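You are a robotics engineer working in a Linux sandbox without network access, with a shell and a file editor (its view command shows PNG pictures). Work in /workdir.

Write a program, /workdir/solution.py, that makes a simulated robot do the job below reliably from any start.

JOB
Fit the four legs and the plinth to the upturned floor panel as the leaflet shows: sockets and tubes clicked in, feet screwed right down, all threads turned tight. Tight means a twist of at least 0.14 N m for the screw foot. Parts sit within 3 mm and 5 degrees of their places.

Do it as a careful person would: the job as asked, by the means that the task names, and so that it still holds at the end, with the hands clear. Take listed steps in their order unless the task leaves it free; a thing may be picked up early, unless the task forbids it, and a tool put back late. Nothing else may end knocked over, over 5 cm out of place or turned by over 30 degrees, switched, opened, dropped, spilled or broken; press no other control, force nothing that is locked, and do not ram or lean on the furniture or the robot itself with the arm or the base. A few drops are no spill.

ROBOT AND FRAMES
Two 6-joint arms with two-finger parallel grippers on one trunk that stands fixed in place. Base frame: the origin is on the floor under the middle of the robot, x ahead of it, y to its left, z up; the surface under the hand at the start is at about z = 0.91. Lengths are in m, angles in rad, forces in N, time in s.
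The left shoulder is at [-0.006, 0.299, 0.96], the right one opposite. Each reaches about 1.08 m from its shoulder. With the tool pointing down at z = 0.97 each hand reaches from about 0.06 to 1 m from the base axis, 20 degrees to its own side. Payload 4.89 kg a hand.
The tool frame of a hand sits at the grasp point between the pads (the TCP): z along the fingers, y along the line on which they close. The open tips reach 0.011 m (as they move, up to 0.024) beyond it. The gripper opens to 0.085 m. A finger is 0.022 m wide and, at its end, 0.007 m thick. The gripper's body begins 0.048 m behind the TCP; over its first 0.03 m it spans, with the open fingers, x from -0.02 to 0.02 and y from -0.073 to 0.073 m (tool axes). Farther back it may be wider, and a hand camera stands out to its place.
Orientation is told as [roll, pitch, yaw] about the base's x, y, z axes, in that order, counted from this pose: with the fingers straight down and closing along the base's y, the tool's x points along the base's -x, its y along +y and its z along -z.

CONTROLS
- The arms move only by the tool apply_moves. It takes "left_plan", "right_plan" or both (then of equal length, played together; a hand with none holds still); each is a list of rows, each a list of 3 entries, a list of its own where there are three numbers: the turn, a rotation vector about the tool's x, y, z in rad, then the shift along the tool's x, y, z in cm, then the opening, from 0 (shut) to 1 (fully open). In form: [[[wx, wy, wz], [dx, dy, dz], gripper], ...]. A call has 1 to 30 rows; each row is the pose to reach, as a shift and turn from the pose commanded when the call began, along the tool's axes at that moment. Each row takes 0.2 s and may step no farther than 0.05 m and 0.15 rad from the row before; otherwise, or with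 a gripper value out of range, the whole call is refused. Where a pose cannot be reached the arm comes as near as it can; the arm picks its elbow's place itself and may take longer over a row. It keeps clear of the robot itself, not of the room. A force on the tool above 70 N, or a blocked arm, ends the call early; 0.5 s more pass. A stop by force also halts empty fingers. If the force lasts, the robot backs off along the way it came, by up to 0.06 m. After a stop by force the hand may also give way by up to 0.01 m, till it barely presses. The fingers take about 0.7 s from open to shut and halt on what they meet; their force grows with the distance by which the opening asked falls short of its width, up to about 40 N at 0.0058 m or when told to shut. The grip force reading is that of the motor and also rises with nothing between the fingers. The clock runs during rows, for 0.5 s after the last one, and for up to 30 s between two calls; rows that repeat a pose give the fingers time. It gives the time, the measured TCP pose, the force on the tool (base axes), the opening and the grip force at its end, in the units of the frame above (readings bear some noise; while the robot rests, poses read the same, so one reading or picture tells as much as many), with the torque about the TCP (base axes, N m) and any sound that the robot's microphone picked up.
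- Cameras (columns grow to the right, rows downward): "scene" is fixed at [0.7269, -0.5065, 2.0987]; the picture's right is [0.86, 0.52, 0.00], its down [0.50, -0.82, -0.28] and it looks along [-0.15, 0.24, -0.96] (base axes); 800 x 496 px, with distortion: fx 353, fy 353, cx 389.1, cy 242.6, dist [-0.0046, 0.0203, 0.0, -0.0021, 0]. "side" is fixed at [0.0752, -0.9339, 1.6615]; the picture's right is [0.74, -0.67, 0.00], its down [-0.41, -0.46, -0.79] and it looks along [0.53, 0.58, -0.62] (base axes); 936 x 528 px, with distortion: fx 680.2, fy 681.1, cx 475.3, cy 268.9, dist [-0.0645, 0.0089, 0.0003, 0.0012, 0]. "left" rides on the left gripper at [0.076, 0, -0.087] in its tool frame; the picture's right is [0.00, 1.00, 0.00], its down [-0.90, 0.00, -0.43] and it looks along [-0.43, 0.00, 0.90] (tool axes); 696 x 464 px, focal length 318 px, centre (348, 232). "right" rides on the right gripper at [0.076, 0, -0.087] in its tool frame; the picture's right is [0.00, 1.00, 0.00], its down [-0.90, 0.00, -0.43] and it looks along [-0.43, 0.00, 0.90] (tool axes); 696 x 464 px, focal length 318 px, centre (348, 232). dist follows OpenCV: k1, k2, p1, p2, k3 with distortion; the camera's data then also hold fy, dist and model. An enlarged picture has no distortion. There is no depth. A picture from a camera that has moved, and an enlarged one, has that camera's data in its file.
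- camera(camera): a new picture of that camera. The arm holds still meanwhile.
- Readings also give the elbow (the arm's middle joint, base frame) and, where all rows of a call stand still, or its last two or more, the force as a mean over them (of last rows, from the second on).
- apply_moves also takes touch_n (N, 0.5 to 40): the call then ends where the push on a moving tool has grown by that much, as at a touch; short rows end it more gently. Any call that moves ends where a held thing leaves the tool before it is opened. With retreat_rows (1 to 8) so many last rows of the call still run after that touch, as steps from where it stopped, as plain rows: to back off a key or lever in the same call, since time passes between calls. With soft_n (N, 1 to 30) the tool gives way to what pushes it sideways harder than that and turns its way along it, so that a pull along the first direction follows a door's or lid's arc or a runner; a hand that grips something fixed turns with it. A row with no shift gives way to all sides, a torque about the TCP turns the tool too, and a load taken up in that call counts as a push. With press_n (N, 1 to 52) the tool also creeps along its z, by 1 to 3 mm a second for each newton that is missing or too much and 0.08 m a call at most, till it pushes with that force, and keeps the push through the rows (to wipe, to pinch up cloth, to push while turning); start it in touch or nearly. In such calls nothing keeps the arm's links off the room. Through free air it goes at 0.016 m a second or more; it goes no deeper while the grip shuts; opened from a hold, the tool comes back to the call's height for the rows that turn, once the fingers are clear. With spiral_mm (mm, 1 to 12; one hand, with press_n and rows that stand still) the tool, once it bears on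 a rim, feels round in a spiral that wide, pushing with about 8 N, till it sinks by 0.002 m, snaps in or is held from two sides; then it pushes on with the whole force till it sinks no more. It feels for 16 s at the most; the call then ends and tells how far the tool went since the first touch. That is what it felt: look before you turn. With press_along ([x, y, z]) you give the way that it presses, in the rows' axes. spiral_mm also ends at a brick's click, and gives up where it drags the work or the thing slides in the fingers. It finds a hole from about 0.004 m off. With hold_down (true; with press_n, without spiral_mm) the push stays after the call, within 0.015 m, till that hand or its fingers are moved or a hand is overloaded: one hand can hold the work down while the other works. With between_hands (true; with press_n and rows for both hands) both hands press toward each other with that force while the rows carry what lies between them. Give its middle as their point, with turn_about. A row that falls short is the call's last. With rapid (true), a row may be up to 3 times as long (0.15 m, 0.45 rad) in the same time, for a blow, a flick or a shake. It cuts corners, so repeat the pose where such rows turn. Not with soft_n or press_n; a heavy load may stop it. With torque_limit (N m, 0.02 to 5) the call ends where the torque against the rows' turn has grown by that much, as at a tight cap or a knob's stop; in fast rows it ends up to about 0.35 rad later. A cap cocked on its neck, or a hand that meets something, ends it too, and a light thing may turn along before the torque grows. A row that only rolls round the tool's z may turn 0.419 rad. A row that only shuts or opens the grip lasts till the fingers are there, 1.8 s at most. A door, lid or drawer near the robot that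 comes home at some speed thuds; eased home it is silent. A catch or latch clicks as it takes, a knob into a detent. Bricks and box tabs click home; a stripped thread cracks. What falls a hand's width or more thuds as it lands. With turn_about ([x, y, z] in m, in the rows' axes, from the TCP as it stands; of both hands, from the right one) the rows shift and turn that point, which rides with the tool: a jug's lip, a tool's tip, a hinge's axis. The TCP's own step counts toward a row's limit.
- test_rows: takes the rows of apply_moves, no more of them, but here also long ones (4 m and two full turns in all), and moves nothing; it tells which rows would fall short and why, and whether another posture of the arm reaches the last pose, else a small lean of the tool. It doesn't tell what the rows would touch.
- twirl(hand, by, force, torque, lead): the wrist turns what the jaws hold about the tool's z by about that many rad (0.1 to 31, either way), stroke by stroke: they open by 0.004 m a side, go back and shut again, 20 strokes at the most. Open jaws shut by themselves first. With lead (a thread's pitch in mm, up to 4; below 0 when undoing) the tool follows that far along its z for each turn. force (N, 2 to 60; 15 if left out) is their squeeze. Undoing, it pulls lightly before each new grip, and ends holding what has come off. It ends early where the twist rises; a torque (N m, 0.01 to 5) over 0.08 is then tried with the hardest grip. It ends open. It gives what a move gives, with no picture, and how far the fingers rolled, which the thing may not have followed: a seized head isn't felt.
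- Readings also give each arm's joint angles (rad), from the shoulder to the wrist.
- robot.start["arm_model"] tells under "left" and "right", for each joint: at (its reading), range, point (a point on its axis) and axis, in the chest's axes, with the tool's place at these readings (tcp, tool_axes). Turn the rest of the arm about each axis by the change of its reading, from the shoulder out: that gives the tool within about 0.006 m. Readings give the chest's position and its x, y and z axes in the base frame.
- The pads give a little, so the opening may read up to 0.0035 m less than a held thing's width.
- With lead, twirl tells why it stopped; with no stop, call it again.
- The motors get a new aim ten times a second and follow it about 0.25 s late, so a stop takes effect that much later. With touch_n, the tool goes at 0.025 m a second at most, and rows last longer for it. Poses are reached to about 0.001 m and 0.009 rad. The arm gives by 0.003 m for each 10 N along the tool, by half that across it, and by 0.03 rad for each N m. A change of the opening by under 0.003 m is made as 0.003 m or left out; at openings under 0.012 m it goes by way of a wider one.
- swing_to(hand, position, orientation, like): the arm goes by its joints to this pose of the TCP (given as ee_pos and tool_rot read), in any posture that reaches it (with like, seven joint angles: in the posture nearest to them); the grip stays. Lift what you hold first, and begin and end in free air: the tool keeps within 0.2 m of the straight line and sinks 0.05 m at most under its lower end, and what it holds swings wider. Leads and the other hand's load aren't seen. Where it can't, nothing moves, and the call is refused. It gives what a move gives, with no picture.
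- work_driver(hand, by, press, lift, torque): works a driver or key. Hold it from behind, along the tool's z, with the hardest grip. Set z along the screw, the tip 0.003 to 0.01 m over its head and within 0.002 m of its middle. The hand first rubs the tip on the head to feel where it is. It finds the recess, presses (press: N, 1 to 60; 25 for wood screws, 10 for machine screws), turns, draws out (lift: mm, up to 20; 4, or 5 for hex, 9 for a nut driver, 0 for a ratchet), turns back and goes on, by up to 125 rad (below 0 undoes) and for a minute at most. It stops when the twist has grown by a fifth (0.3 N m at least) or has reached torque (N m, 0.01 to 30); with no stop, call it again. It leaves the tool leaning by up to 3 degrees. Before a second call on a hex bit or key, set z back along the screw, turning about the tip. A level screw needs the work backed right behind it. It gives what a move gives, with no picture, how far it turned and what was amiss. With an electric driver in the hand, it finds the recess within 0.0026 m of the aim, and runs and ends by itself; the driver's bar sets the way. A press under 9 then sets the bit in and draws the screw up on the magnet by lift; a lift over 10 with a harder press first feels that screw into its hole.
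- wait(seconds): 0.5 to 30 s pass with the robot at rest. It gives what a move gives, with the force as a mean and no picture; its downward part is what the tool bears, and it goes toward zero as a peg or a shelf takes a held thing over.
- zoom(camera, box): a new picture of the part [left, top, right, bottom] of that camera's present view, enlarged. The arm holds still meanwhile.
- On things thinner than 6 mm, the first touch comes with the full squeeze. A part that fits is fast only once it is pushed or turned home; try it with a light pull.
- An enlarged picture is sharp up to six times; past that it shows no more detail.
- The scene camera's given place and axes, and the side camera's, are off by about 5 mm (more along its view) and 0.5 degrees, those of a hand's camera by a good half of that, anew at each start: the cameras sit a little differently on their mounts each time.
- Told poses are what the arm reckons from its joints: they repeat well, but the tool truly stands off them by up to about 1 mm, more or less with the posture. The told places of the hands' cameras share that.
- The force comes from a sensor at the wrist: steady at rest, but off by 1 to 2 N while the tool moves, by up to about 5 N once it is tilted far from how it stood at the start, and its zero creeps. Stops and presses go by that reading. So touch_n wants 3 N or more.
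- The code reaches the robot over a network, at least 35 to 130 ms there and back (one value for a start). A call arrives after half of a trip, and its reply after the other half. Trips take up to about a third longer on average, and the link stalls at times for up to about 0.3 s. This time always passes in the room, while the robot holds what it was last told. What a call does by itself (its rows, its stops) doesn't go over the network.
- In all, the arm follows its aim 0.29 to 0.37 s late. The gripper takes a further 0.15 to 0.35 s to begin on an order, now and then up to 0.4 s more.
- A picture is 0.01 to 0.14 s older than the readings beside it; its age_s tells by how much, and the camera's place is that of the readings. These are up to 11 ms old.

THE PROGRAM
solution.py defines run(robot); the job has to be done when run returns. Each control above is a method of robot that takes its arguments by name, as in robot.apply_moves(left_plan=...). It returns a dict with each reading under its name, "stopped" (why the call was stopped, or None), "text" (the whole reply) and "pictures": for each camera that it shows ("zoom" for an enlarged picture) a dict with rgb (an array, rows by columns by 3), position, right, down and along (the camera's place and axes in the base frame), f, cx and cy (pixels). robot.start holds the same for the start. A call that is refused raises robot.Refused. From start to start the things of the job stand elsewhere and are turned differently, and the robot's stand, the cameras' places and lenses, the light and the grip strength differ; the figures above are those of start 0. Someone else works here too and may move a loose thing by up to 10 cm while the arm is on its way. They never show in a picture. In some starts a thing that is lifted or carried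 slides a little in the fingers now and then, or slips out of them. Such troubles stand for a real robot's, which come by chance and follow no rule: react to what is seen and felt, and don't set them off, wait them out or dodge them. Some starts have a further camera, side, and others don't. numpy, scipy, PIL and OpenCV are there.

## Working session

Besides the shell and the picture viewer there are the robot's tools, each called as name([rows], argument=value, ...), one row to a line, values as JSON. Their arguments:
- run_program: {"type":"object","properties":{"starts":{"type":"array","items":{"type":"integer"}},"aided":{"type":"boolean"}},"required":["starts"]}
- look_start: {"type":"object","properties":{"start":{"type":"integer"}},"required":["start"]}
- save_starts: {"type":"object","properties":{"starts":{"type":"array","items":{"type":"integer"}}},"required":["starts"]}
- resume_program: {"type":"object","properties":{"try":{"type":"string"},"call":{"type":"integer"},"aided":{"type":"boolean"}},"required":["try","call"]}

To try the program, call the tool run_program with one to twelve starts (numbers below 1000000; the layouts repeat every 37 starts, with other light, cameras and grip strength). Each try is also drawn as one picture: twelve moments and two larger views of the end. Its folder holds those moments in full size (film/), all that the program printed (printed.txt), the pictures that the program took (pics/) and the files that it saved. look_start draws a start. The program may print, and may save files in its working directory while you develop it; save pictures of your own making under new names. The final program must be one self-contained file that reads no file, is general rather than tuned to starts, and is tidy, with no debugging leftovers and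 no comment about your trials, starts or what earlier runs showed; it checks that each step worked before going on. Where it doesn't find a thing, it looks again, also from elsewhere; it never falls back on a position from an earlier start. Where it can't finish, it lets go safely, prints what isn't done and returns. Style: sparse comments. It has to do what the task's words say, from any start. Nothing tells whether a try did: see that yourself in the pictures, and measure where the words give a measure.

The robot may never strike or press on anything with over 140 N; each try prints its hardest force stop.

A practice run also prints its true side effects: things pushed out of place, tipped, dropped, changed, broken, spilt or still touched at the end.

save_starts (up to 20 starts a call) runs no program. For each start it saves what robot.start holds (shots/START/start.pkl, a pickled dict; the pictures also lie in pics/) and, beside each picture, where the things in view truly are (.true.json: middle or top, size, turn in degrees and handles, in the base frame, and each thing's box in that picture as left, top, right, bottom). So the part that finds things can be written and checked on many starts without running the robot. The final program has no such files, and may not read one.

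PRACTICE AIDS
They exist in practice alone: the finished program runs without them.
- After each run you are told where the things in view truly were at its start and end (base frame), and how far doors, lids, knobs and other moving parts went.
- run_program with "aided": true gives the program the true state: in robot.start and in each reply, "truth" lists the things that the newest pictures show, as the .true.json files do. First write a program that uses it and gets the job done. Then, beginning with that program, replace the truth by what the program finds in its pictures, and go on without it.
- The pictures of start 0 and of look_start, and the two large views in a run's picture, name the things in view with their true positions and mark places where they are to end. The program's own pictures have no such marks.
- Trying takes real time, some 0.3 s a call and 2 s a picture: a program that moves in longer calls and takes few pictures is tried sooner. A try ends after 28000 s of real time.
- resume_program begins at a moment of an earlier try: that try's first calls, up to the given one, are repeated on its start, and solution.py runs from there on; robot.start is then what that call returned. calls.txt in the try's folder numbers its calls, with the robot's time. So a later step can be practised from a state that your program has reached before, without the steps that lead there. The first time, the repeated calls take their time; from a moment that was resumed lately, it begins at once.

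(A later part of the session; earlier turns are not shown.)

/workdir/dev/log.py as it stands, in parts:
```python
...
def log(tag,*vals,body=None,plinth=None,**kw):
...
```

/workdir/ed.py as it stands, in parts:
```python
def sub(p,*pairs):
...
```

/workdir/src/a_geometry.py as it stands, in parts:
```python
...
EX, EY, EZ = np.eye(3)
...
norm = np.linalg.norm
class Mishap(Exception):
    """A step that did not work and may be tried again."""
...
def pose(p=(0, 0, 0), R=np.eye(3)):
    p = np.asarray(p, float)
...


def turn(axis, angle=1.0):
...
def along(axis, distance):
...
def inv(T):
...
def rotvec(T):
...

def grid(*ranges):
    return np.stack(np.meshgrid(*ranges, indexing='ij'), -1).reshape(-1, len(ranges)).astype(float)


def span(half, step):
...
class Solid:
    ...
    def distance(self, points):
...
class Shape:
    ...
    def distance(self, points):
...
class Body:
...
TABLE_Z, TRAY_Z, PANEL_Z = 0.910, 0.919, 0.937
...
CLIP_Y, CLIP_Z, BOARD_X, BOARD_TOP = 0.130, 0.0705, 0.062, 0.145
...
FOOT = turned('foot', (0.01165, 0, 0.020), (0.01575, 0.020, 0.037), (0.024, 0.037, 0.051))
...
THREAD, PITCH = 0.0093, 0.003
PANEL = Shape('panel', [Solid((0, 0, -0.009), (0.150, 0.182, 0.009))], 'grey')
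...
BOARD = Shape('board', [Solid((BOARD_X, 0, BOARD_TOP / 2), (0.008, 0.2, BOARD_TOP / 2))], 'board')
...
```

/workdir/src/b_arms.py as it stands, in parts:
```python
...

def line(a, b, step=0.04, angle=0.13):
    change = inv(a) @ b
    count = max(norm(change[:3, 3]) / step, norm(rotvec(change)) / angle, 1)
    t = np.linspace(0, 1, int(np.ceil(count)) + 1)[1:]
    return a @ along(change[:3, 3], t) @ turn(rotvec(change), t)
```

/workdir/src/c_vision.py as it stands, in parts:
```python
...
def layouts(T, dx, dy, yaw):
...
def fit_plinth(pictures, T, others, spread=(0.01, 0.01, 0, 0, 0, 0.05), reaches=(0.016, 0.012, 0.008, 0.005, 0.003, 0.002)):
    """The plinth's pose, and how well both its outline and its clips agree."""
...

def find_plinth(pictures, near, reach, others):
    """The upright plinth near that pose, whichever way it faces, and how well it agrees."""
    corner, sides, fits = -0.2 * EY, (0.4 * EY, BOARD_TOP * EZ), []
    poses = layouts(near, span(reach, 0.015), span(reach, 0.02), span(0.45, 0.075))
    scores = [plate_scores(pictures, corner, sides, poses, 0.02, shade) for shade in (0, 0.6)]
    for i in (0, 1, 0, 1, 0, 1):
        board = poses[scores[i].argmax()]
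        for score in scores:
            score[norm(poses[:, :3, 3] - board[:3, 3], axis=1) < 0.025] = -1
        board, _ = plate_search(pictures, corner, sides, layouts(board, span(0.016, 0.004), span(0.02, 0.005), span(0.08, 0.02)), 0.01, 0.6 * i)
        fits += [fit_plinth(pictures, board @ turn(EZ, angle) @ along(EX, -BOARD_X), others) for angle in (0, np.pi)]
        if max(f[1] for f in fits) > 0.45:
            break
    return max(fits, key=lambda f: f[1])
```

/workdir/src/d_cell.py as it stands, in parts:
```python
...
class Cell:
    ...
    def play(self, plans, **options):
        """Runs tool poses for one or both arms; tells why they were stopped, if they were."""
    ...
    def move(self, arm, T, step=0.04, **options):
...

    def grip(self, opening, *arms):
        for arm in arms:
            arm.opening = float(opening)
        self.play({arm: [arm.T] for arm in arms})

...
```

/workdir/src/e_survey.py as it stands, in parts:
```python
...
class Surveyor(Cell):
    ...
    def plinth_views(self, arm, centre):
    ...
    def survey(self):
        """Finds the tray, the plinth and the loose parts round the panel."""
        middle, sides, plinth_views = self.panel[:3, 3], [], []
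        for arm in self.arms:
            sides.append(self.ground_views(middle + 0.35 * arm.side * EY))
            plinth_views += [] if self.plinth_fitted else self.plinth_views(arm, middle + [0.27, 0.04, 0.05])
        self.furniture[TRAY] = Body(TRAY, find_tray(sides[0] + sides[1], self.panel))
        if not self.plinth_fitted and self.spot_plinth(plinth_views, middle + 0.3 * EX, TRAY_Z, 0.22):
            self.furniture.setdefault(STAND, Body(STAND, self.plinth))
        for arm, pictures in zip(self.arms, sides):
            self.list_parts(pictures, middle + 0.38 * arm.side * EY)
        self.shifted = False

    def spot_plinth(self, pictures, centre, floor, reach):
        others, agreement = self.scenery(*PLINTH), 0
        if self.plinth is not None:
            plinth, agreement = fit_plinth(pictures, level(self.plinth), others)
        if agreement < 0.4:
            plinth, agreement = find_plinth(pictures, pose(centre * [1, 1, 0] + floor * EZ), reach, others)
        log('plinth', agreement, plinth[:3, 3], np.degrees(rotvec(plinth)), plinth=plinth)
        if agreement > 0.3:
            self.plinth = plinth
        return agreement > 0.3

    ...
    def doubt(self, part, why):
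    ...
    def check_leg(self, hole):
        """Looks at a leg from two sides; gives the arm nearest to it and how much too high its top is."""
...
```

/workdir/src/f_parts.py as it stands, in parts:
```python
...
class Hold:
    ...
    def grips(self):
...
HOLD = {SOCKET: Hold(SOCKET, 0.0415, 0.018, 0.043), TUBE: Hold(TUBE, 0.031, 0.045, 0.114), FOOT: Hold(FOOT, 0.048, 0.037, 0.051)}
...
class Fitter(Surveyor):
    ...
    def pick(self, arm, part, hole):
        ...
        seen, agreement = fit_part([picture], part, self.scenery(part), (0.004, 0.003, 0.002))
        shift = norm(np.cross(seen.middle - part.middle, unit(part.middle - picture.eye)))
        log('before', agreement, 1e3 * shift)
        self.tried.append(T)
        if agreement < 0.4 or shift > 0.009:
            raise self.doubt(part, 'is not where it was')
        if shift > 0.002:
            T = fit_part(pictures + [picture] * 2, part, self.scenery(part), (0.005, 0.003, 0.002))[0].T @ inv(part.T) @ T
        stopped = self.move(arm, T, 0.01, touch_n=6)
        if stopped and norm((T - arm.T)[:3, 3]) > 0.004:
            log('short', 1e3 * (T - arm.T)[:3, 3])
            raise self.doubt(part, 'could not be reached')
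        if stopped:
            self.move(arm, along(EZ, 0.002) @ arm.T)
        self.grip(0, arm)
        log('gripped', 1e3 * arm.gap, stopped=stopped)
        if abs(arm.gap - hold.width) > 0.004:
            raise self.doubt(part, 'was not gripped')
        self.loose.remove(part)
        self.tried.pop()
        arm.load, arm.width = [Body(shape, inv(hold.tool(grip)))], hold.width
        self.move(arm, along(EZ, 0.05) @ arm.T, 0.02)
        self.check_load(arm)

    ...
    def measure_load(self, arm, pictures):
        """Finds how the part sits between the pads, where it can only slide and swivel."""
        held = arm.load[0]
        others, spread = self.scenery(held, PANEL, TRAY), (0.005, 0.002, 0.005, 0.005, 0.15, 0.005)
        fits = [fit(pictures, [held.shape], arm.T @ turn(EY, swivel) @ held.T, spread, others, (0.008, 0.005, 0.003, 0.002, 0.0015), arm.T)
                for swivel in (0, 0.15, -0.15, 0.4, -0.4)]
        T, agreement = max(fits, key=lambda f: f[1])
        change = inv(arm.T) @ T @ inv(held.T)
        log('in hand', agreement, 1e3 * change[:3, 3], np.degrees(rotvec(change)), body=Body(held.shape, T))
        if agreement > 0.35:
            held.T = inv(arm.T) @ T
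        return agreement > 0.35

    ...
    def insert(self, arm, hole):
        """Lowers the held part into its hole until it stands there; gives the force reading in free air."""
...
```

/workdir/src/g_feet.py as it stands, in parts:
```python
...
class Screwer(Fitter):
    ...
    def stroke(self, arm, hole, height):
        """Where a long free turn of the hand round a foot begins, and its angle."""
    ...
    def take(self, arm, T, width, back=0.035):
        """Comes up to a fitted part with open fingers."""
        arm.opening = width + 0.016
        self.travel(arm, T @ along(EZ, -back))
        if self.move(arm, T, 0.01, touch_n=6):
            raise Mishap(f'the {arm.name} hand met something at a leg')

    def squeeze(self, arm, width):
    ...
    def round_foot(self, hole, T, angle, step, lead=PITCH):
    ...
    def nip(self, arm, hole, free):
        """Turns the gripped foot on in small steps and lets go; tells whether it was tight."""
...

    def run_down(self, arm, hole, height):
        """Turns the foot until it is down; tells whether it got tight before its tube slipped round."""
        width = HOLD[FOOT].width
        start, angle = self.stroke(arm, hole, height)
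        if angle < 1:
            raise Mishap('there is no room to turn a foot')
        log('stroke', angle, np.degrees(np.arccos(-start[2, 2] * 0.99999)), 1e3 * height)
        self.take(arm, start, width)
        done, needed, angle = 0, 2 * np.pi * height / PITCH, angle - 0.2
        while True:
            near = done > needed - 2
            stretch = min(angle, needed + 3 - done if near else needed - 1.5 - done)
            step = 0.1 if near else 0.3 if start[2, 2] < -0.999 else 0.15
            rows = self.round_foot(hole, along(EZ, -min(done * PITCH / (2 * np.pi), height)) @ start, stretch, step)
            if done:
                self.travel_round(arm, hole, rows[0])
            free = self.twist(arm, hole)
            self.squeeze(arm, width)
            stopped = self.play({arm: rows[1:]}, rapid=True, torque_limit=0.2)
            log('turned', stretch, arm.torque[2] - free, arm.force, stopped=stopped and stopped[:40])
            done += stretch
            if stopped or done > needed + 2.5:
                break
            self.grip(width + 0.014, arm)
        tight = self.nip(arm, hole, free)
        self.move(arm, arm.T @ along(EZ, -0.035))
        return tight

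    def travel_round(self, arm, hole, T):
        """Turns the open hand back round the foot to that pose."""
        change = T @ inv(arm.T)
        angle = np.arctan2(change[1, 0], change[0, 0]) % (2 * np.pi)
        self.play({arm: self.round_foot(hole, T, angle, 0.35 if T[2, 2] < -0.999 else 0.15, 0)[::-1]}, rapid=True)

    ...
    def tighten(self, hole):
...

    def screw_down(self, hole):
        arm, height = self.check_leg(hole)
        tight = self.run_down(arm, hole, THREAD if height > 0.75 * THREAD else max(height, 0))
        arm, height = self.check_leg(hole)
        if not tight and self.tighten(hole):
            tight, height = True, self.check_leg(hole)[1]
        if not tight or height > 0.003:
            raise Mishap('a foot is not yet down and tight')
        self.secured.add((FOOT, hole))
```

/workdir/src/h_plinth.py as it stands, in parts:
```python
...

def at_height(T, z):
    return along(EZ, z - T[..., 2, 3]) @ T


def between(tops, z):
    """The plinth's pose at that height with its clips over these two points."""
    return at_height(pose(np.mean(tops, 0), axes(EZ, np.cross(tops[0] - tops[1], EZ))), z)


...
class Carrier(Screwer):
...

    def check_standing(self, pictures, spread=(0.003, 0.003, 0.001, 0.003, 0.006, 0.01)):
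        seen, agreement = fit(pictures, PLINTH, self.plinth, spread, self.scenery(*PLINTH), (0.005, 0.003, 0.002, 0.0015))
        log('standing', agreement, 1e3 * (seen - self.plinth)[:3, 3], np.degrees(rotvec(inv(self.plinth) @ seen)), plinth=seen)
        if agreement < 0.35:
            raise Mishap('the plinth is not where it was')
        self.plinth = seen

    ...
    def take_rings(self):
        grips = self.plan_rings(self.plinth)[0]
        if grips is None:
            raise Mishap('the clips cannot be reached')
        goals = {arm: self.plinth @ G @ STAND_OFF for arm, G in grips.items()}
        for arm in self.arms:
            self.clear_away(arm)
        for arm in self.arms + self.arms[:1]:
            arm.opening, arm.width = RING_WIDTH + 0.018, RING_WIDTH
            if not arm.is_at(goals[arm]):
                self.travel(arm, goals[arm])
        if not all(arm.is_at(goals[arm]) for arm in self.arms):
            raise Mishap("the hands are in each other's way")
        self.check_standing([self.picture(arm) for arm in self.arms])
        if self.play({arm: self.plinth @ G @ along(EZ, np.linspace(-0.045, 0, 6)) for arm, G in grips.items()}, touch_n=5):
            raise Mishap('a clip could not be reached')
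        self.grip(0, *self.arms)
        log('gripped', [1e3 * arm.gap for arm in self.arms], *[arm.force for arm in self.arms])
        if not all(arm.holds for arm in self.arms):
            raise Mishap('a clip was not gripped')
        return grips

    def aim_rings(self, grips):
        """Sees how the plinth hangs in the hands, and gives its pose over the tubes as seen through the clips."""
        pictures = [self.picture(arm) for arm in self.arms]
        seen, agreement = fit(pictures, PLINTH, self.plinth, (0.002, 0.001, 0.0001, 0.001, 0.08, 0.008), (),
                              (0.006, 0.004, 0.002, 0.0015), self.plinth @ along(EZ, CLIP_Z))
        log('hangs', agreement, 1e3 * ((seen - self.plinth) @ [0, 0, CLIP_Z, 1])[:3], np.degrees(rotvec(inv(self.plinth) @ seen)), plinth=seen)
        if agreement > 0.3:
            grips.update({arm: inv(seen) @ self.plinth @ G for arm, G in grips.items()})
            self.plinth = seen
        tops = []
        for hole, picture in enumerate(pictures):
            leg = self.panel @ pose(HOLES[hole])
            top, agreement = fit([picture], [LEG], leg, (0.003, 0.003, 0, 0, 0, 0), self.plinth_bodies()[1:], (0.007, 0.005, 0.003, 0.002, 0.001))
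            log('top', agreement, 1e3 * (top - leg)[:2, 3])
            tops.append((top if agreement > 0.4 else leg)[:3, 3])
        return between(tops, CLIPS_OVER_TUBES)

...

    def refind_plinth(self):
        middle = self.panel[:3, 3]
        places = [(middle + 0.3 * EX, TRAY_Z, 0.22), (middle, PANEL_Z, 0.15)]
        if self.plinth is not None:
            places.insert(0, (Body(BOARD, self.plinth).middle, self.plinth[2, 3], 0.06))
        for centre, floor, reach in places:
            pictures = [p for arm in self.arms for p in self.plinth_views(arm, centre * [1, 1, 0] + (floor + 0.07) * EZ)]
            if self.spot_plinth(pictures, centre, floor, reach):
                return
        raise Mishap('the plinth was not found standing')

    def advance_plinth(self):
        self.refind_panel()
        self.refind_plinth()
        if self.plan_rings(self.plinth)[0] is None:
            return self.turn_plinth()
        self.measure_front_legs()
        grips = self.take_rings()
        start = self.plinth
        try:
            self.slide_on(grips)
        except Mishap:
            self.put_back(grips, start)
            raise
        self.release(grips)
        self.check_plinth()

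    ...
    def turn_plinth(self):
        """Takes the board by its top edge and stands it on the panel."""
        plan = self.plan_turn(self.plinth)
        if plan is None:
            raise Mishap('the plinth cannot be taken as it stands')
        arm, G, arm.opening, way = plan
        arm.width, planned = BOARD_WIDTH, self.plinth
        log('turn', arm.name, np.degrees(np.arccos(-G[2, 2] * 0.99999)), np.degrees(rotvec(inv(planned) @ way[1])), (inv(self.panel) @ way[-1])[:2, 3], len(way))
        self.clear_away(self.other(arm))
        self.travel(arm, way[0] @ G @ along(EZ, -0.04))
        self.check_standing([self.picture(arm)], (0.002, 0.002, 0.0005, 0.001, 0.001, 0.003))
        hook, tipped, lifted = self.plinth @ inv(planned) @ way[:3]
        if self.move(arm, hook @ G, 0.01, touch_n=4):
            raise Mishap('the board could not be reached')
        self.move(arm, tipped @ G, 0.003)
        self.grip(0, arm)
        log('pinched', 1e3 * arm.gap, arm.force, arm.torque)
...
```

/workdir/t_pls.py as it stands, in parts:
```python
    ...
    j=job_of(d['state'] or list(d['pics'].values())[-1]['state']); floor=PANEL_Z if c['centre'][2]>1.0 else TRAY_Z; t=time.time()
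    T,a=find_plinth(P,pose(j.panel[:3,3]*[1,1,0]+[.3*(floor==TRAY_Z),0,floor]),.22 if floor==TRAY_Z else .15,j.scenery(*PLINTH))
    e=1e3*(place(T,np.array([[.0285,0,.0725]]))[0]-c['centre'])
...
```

```bash
cd /workdir && python3 - <<'E'
from ed import sub
sub('c_vision.py',
("def find_plinth(pictures, near, reach, others):","def find_plinth(pictures, centre, floors, reach, others):"),
("plinth near that pose, whichever way it faces,","plinth near that place on one of the floors, whichever way it faces,"),
("    poses = layouts(near, span(reach, 0.015), span(reach, 0.02), span(0.45, 0.075))","    poses = layouts(pose((*centre[:2], floors[0])), span(reach, 0.015), span(reach, 0.02), span(0.45, 0.075))"),
("fit_plinth(pictures, board @ turn(EZ, angle) @ along(EX, -BOARD_X), others) for angle in (0, np.pi)]","fit_plinth(pictures, at_height(board, z) @ turn(EZ, angle) @ along(EX, -BOARD_X), others)\n                 for z in floors for angle in (0, np.pi)]"))
sub('a_geometry.py',("def grid(",'''def at_height(T, z):
    return along(EZ, z - T[..., 2, 3]) @ T


def grid('''))
sub('h_plinth.py',(("def at_height(","def between("),""),
("spread=(0.003, 0.003, 0.001, 0.003, 0.006, 0.01)):","spread=(0.003, 0.003, 0, 0, 0, 0.01)):"),
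("(0.002, 0.002, 0.0005, 0.001, 0.001, 0.003))","(0.002, 0.002, 0, 0, 0, 0.003))"),
("(0.002, 0.001, 0.0001, 0.001, 0.08, 0.008), ()","(0.002, 0.001, 0, 0.001, 0.08, 0.008), ()"),
(("    def refind_plinth(","    def advance_plinth("),'''    def refind_plinth(self):
        middle = self.panel[:3, 3]
        places = [(middle + 0.3 * EX, 0.22), (middle, 0.15)]
        if self.plinth is not None:
            places.insert(0, (Body(BOARD, self.plinth).middle, 0.12))
        for centre, reach in places:
            pictures = [p for arm in self.arms for p in self.plinth_views(arm, centre * [1, 1, 0] + EZ)]
            if self.spot_plinth(pictures, centre, reach):
                return
        raise Mishap('the plinth was not found standing')

'''),
("""        if self.play({arm: self.plinth @ G @ along(EZ, np.linspace(-0.045, 0, 6)) for arm, G in grips.items()}, touch_n=5):
""","""        if not self.reach({arm: self.plinth @ G for arm, G in grips.items()}, 5):
"""),
("        if self.move(arm, hook @ G, 0.01, touch_n=4):","        if not self.reach({arm: hook @ G}, 4):"))
sub('e_survey.py',
("self.spot_plinth(plinth_views, middle + 0.3 * EX, TRAY_Z, 0.22)","self.spot_plinth(plinth_views, middle + 0.3 * EX, 0.22)"),
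("def spot_plinth(self, pictures, centre, floor, reach):","def spot_plinth(self, pictures, centre, reach):"),
("""            plinth, agreement = find_plinth(pictures, pose(centre * [1, 1, 0] + floor * EZ), reach, others)
""","""            on_panel = Body(PANEL, self.panel).distance(np.array([(*centre[:2], PANEL_Z)]))[0] < 0.001
            plinth, agreement = find_plinth(pictures, centre, (PANEL_Z,) if on_panel else (TRAY_Z, TABLE_Z), reach, others)
"""),
("""        if agreement > 0.3:
            self.plinth = plinth
        return agreement > 0.3""","""        if agreement > 0.35:
            self.plinth = plinth
        return agreement > 0.35"""))
sub('d_cell.py',("    def grip(self",'''    def reach(self, goals, force):
        """Moves hands straight to their goals, ready to stop at a touch; tells whether they got there."""
        for _ in range(2):
            count = max(len(line(arm.T, T, 0.01)) for arm, T in goals.items())
            self.play({arm: blend(arm.T, T, count) for arm, T in goals.items()}, touch_n=force)
            if all(norm((T - arm.T)[:3, 3]) < 0.004 for arm, T in goals.items()):
                return True
            log('short', *[1e3 * (T - arm.T)[:3, 3] for arm, T in goals.items()])
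        return False

    def grip(self'''))
sub('b_arms.py',(("def line(a, b",None),'''def blend(a, b, count):
    change, t = inv(a) @ b, np.linspace(0, 1, count + 1)[1:]
    return a @ along(change[:3, 3], t) @ turn(rotvec(change), t)


def line(a, b, step=0.04, angle=0.13):
    change = inv(a) @ b
    return blend(a, b, int(np.ceil(max(norm(change[:3, 3]) / step, norm(rotvec(change)) / angle, 1))))
'''))
sub('f_parts.py',
(("        stopped = self.move(arm, T, 0.01, touch_n=6)","        if abs(arm.gap - hold.width) > 0.004:"),'''        if not self.reach({arm: T}, 6):
            raise self.doubt(part, 'could not be reached')
        if (arm.T - T)[2, 3] > 0.0015:
            self.move(arm, along(EZ, 0.001) @ arm.T)
        self.grip(0, arm)
        log('gripped', 1e3 * arm.gap)
'''))
sub('g_feet.py',
("        if self.move(arm, T, 0.01, touch_n=6):","        if not self.reach({arm: T}, 6):"),
(("    def run_down(","    def travel_round("),'''    def run_down(self, arm, hole, height):
        """Turns a foot that stands that much too high until it is down."""
        width = HOLD[FOOT].width
        start, angle = self.stroke(arm, hole, height)
        if angle < 1:
            raise Mishap('there is no room to turn a foot')
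        log('stroke', angle, np.degrees(np.arccos(-start[2, 2] * 0.99999)), 1e3 * height)
        self.take(arm, start, width)
        needed = 2 * np.pi * height / PITCH + 1
        strokes = int(np.ceil(needed / angle))
        for done in np.arange(strokes) * needed / strokes:
            rows = self.round_foot(hole, along(EZ, -done * PITCH / (2 * np.pi)) @ start, needed / strokes, 0.25 if start[2, 2] < -0.999 else 0.15)
            if done:
                self.travel_round(arm, hole, rows[0])
            self.squeeze(arm, width)
            stopped = self.play({arm: rows[1:]}, rapid=True, torque_limit=0.35)
            log('turned', needed / strokes, arm.force, stopped=stopped and stopped[:40])
            self.grip(width + 0.014, arm)
            if stopped:
                break
        self.move(arm, arm.T @ along(EZ, -0.035))

'''),
("""            tight = self.nip(arm, hole, free)
            if tight:
                break
            self.move(arm, start)
""","""            if stopped and self.nip(arm, hole, free):
                tight = True
                break
            self.grip(width + 0.014, arm)
            self.move(arm, start)
"""),
(("    def screw_down(",None),'''    def screw_down(self, hole):
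        for _ in range(3):
            arm, height = self.check_leg(hole)
            if height < 0.0012:
                break
            self.run_down(arm, hole, min(height + 0.001, THREAD))
        if not self.tighten(hole) or self.check_leg(hole)[1] > 0.0025:
            raise Mishap('a foot is not yet down and tight')
        self.secured.add((FOOT, hole))
'''))
E
sed -i 's/find_plinth(P,pose(j.panel\[:3,3\]\*\[1,1,0\]+\[.3\*(floor==TRAY_Z),0,floor\]),/find_plinth(P,j.panel[:3,3]+[.3*(floor==TRAY_Z),0,0],(TRAY_Z,TABLE_Z) if floor==TRAY_Z else (floor,),/' t_pls.py
export OMP_NUM_THREADS=1 OPENBLAS_NUM_THREADS=1;  (timeout 560 python3 t_pls.py 0 > /tmp/a.txt 2>&1 &  timeout 560 python3 t_pls.py 1 > /tmp/b.txt 2>&1; wait); cat /tmp/a.txt /tmp/b.txt | tr ' ' '\n' | grep -v "0\.[5-9].,e[12],"| xargs; grep -h -A8 " turned [0-9]" runs/022_*/log.txt | grep " target " | awk '{print $8}' | tr -d ']' | xargs; grep -h -B2 " stroke " runs/022_*/log.txt | grep " target " | awk '{print $8}' | tr -d ']' | xargs;  grep -h -A4 "twist 0.[2-9]" runs/022_*/log.txt | grep " target " | awk '{print $8}' | tr -d ']' | xargs
```

```text
20.28_76:0.45,e1,1s 21.8_22:0.49,e2,1s 22.40_66:0.49,e1,1s 20.0_130:0.22,e54,5s 20.28_22:0.49,e1,1s 20.8_22:0.49,e2,1s

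9.1 8.2 9.3 8.1 8.1 7.7 8.7 8.7 9.5 7.8 7.9 8.3 7.7 9.1 7.4 8.8 7.6 3.2 -0.93 7.9 8.3 7.7 8.4 8.2 8.2 7.8
0.04 -0.94 -0.14 -0.77 -0.53 -0.71 -0.15 0.25 -0.07 -0.89 -1.04 -0.52 -1.07 0.19 -1.33 0.19 -1.26 -0.92 -0.94 -1.32 -1.02 -0.79 -0.62 -1.1
```

```bash
cd /workdir && ls && wc -l src/*.py && cat build.sh && cat dev/log.py
```

```text
__pycache__
bak
build.sh
det.sh
dev
dump.py
ed.py
lg.sh
mk_pl.py
mont.py
near.py
off.py
pics
pl
res.sh
runs
rv.py
shots
solution.py
src
start0
t_det.py
t_far.py
t_lab.py
t_meet.py
t_pan.py
t_park.py
t_pix.py
t_pl.py
t_pl2.py
t_pl3.py
t_pl4.py
t_plan.py
t_plan2.py
t_plan3.py
t_pls.py
t_ring.py
t_tight.py
t_tight2.py
t_tight3.py
t_tight4.py
t_tmp.py
t_tone.py
t_tr.py
t_v.py
t_when.py
t_x.py
   178 src/a_geometry.py
   156 src/b_arms.py
   442 src/c_vision.py
   229 src/d_cell.py
   149 src/e_survey.py
   331 src/f_parts.py
   145 src/g_feet.py
   275 src/h_plinth.py
    71 src/z_job.py
  1976 total
#!/bin/bash
# usage: build.sh [dev hook files...]
cd /workdir && cat src/*.py "$@" > solution.py && python3 -m py_compile solution.py && wc -l solution.py

import pickle as _pk, time as _tm, traceback as _tb
_S=dict(truth=[],t=0,n=0,pic=0,job=None,pics=[])
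_LOG=open('log.txt','w')
_print=print
def print(*a):
    _print(*a); _LOG.write('%6.1f #%d !! '%(_S['t'],_S['n'])+' '.join(map(str,a))+'\n'); _LOG.flush()
def log(tag,*vals,body=None,plinth=None,**kw):
    out=[tag]+[(str(np.round(v,2 if np.abs(v).max()<3 else 1).tolist()) if not isinstance(v,str) else v) for v in vals]+[f'{k}={v}' for k,v in kw.items() if v]
    if body is not None:
        c=[t for t in _S['truth'] if body.shape.name in t['name']]
        if c:
            t=min(c,key=lambda t:norm(t['centre']-body.middle))
            out.append('ERR %s tilt %.1f/%s'%((1e3*(body.middle-t['centre'])).round(1).tolist(),np.degrees(np.arccos(body.T[2,2].clip(-1,1))),t['tilt']))
    if plinth is not None:
        c=[t for t in _S['truth'] if t['name']=='plinth board']
        if c: out.append('ERR %s yaw %.1f/%s tilt %s'%((1e3*(place(plinth,np.array([[.0285,0,.0725]]))[0]-c[0]['centre'])).round(1).tolist(),np.degrees(np.arctan2(plinth[1,0],plinth[0,0]))-90,c[0]['yaw'],c[0]['tilt']))
    j=_S['job']
    if tag in('target','panel') and j:
        c=[t for t in _S['truth'] if t['name']=='unit floor panel']
        if c: out.append('PERR %s'%(1e3*(j.panel[:2,3]-c[0]['centre'][:2])).round(1).tolist())
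    _LOG.write('%6.1f #%d p%d '%(_S['t'],_S['n'],_S['pic'])+' '.join(out)+'\n'); _LOG.flush()
class _Rb:
    def __init__(s,r): s.r=r; s.start=r.start; s.Refused=r.Refused
    def __getattr__(s,k):
        f=getattr(s.r,k)
        def g(**a):
            j=_S['job']
            if j: _pk.dump(_state(j),_S['sf']); _S['sf'].flush()
            r=f(**a); _S['n']+=1; _S['t']=r.get('t',_S['t'])
            if r.get('truth'): t=r['truth']; _S['truth']=t['things'] if isinstance(t,dict) else t
            if k=='camera':
                _S['pic']+=1; d=dict(r['pictures'][a['camera']]); d['rgb']=cv2.imencode('.png',d['rgb'])[1] if _KEEP else None
                _pk.dump(dict(n=_S['n'],pic=_S['pic'],cam=a['camera'],data=d,truth=_S['truth'],state=_state(j)),_S['pf']); _S['pf'].flush()
            if r.get('stopped') and k=='apply_moves' and not any(o in a for o in('touch_n','torque_limit','press_n')): log('STOP',r['stopped'])
            for x in r['text'].splitlines():
                if x.startswith(('heard','row')) or 'short' in x: log('TEXT',x[:200])
            return r
        return g
_KEEP=True
_SH={s.name:s for s in PARTS+(TRAY,LEAFLET,STAND,SHELF.shape,UNSEEN.shape)}
def _bodies(bs): return [(b.shape.name,b.T,b.score) for b in bs if b.shape.name in _SH]
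def _state(j):
    return dict(n=_S['n'],panel=j.panel,plinth=j.plinth,plinth_fitted=j.plinth_fitted,furniture=_bodies(j.furniture.values()),loose=_bodies(j.loose),
        fitted={s.name:set(h) for s,h in j.fitted.items()},secured={(s.name,h) for s,h in j.secured},
        arms=[dict(name=a.name,lens=a.lens,opening=a.opening,width=a.width,gap=a.gap,T=a.T,load=_bodies(a.load)) for a in j.arms])
def _mk(l):
    out=[]
    for n,T,sc in l: b=Body(_SH[n],T); b.score=sc; out.append(b)
    return out
def _restore(j,d):
    j.panel,j.plinth,j.plinth_fitted=d['panel'],d['plinth'],d['plinth_fitted']; j.furniture={b.shape:b for b in [SHELF]+_mk(d['furniture'][1:])}; j.loose=_mk(d['loose'])
    j.fitted={_SH[n]:h for n,h in d['fitted'].items()}; j.secured={(_SH[n],h) for n,h in d['secured']}
    for a,e in zip(j.arms,d['arms']): a.lens,a.opening,a.width,a.load=e['lens'],e['opening'],e['width'],_mk(e['load'])
_init=Job.__init__
def _init2(j,robot):
    _init(j,robot); _S['job']=j
    if 'RESUME' in globals():
        f=open('/workdir/runs/%s/states.pkl'%RESUME[0],'rb')
        while True:
            d=_pk.load(f)
            if d['n']>=RESUME[1]: break
        _restore(j,d); _S['n']=RESUME[1]; j.take_stock=lambda:None; j.fixed_cameras=['scene']
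Job.__init__=_init2
_run=run
def run(robot):
    _S['sf']=open('states.pkl','wb'); _S['pf']=open('pics.pkl','wb')
    try: _run(_Rb(robot))
    except Mishap as m: print('GAVE UP',m)
    except Exception: print(_tb.format_exc()[-500:])
    print('end t=%.0f calls %d pics %d cpu %.0f'%(_S['t'],_S['n'],_S['pic'],_tm.process_time()))
```

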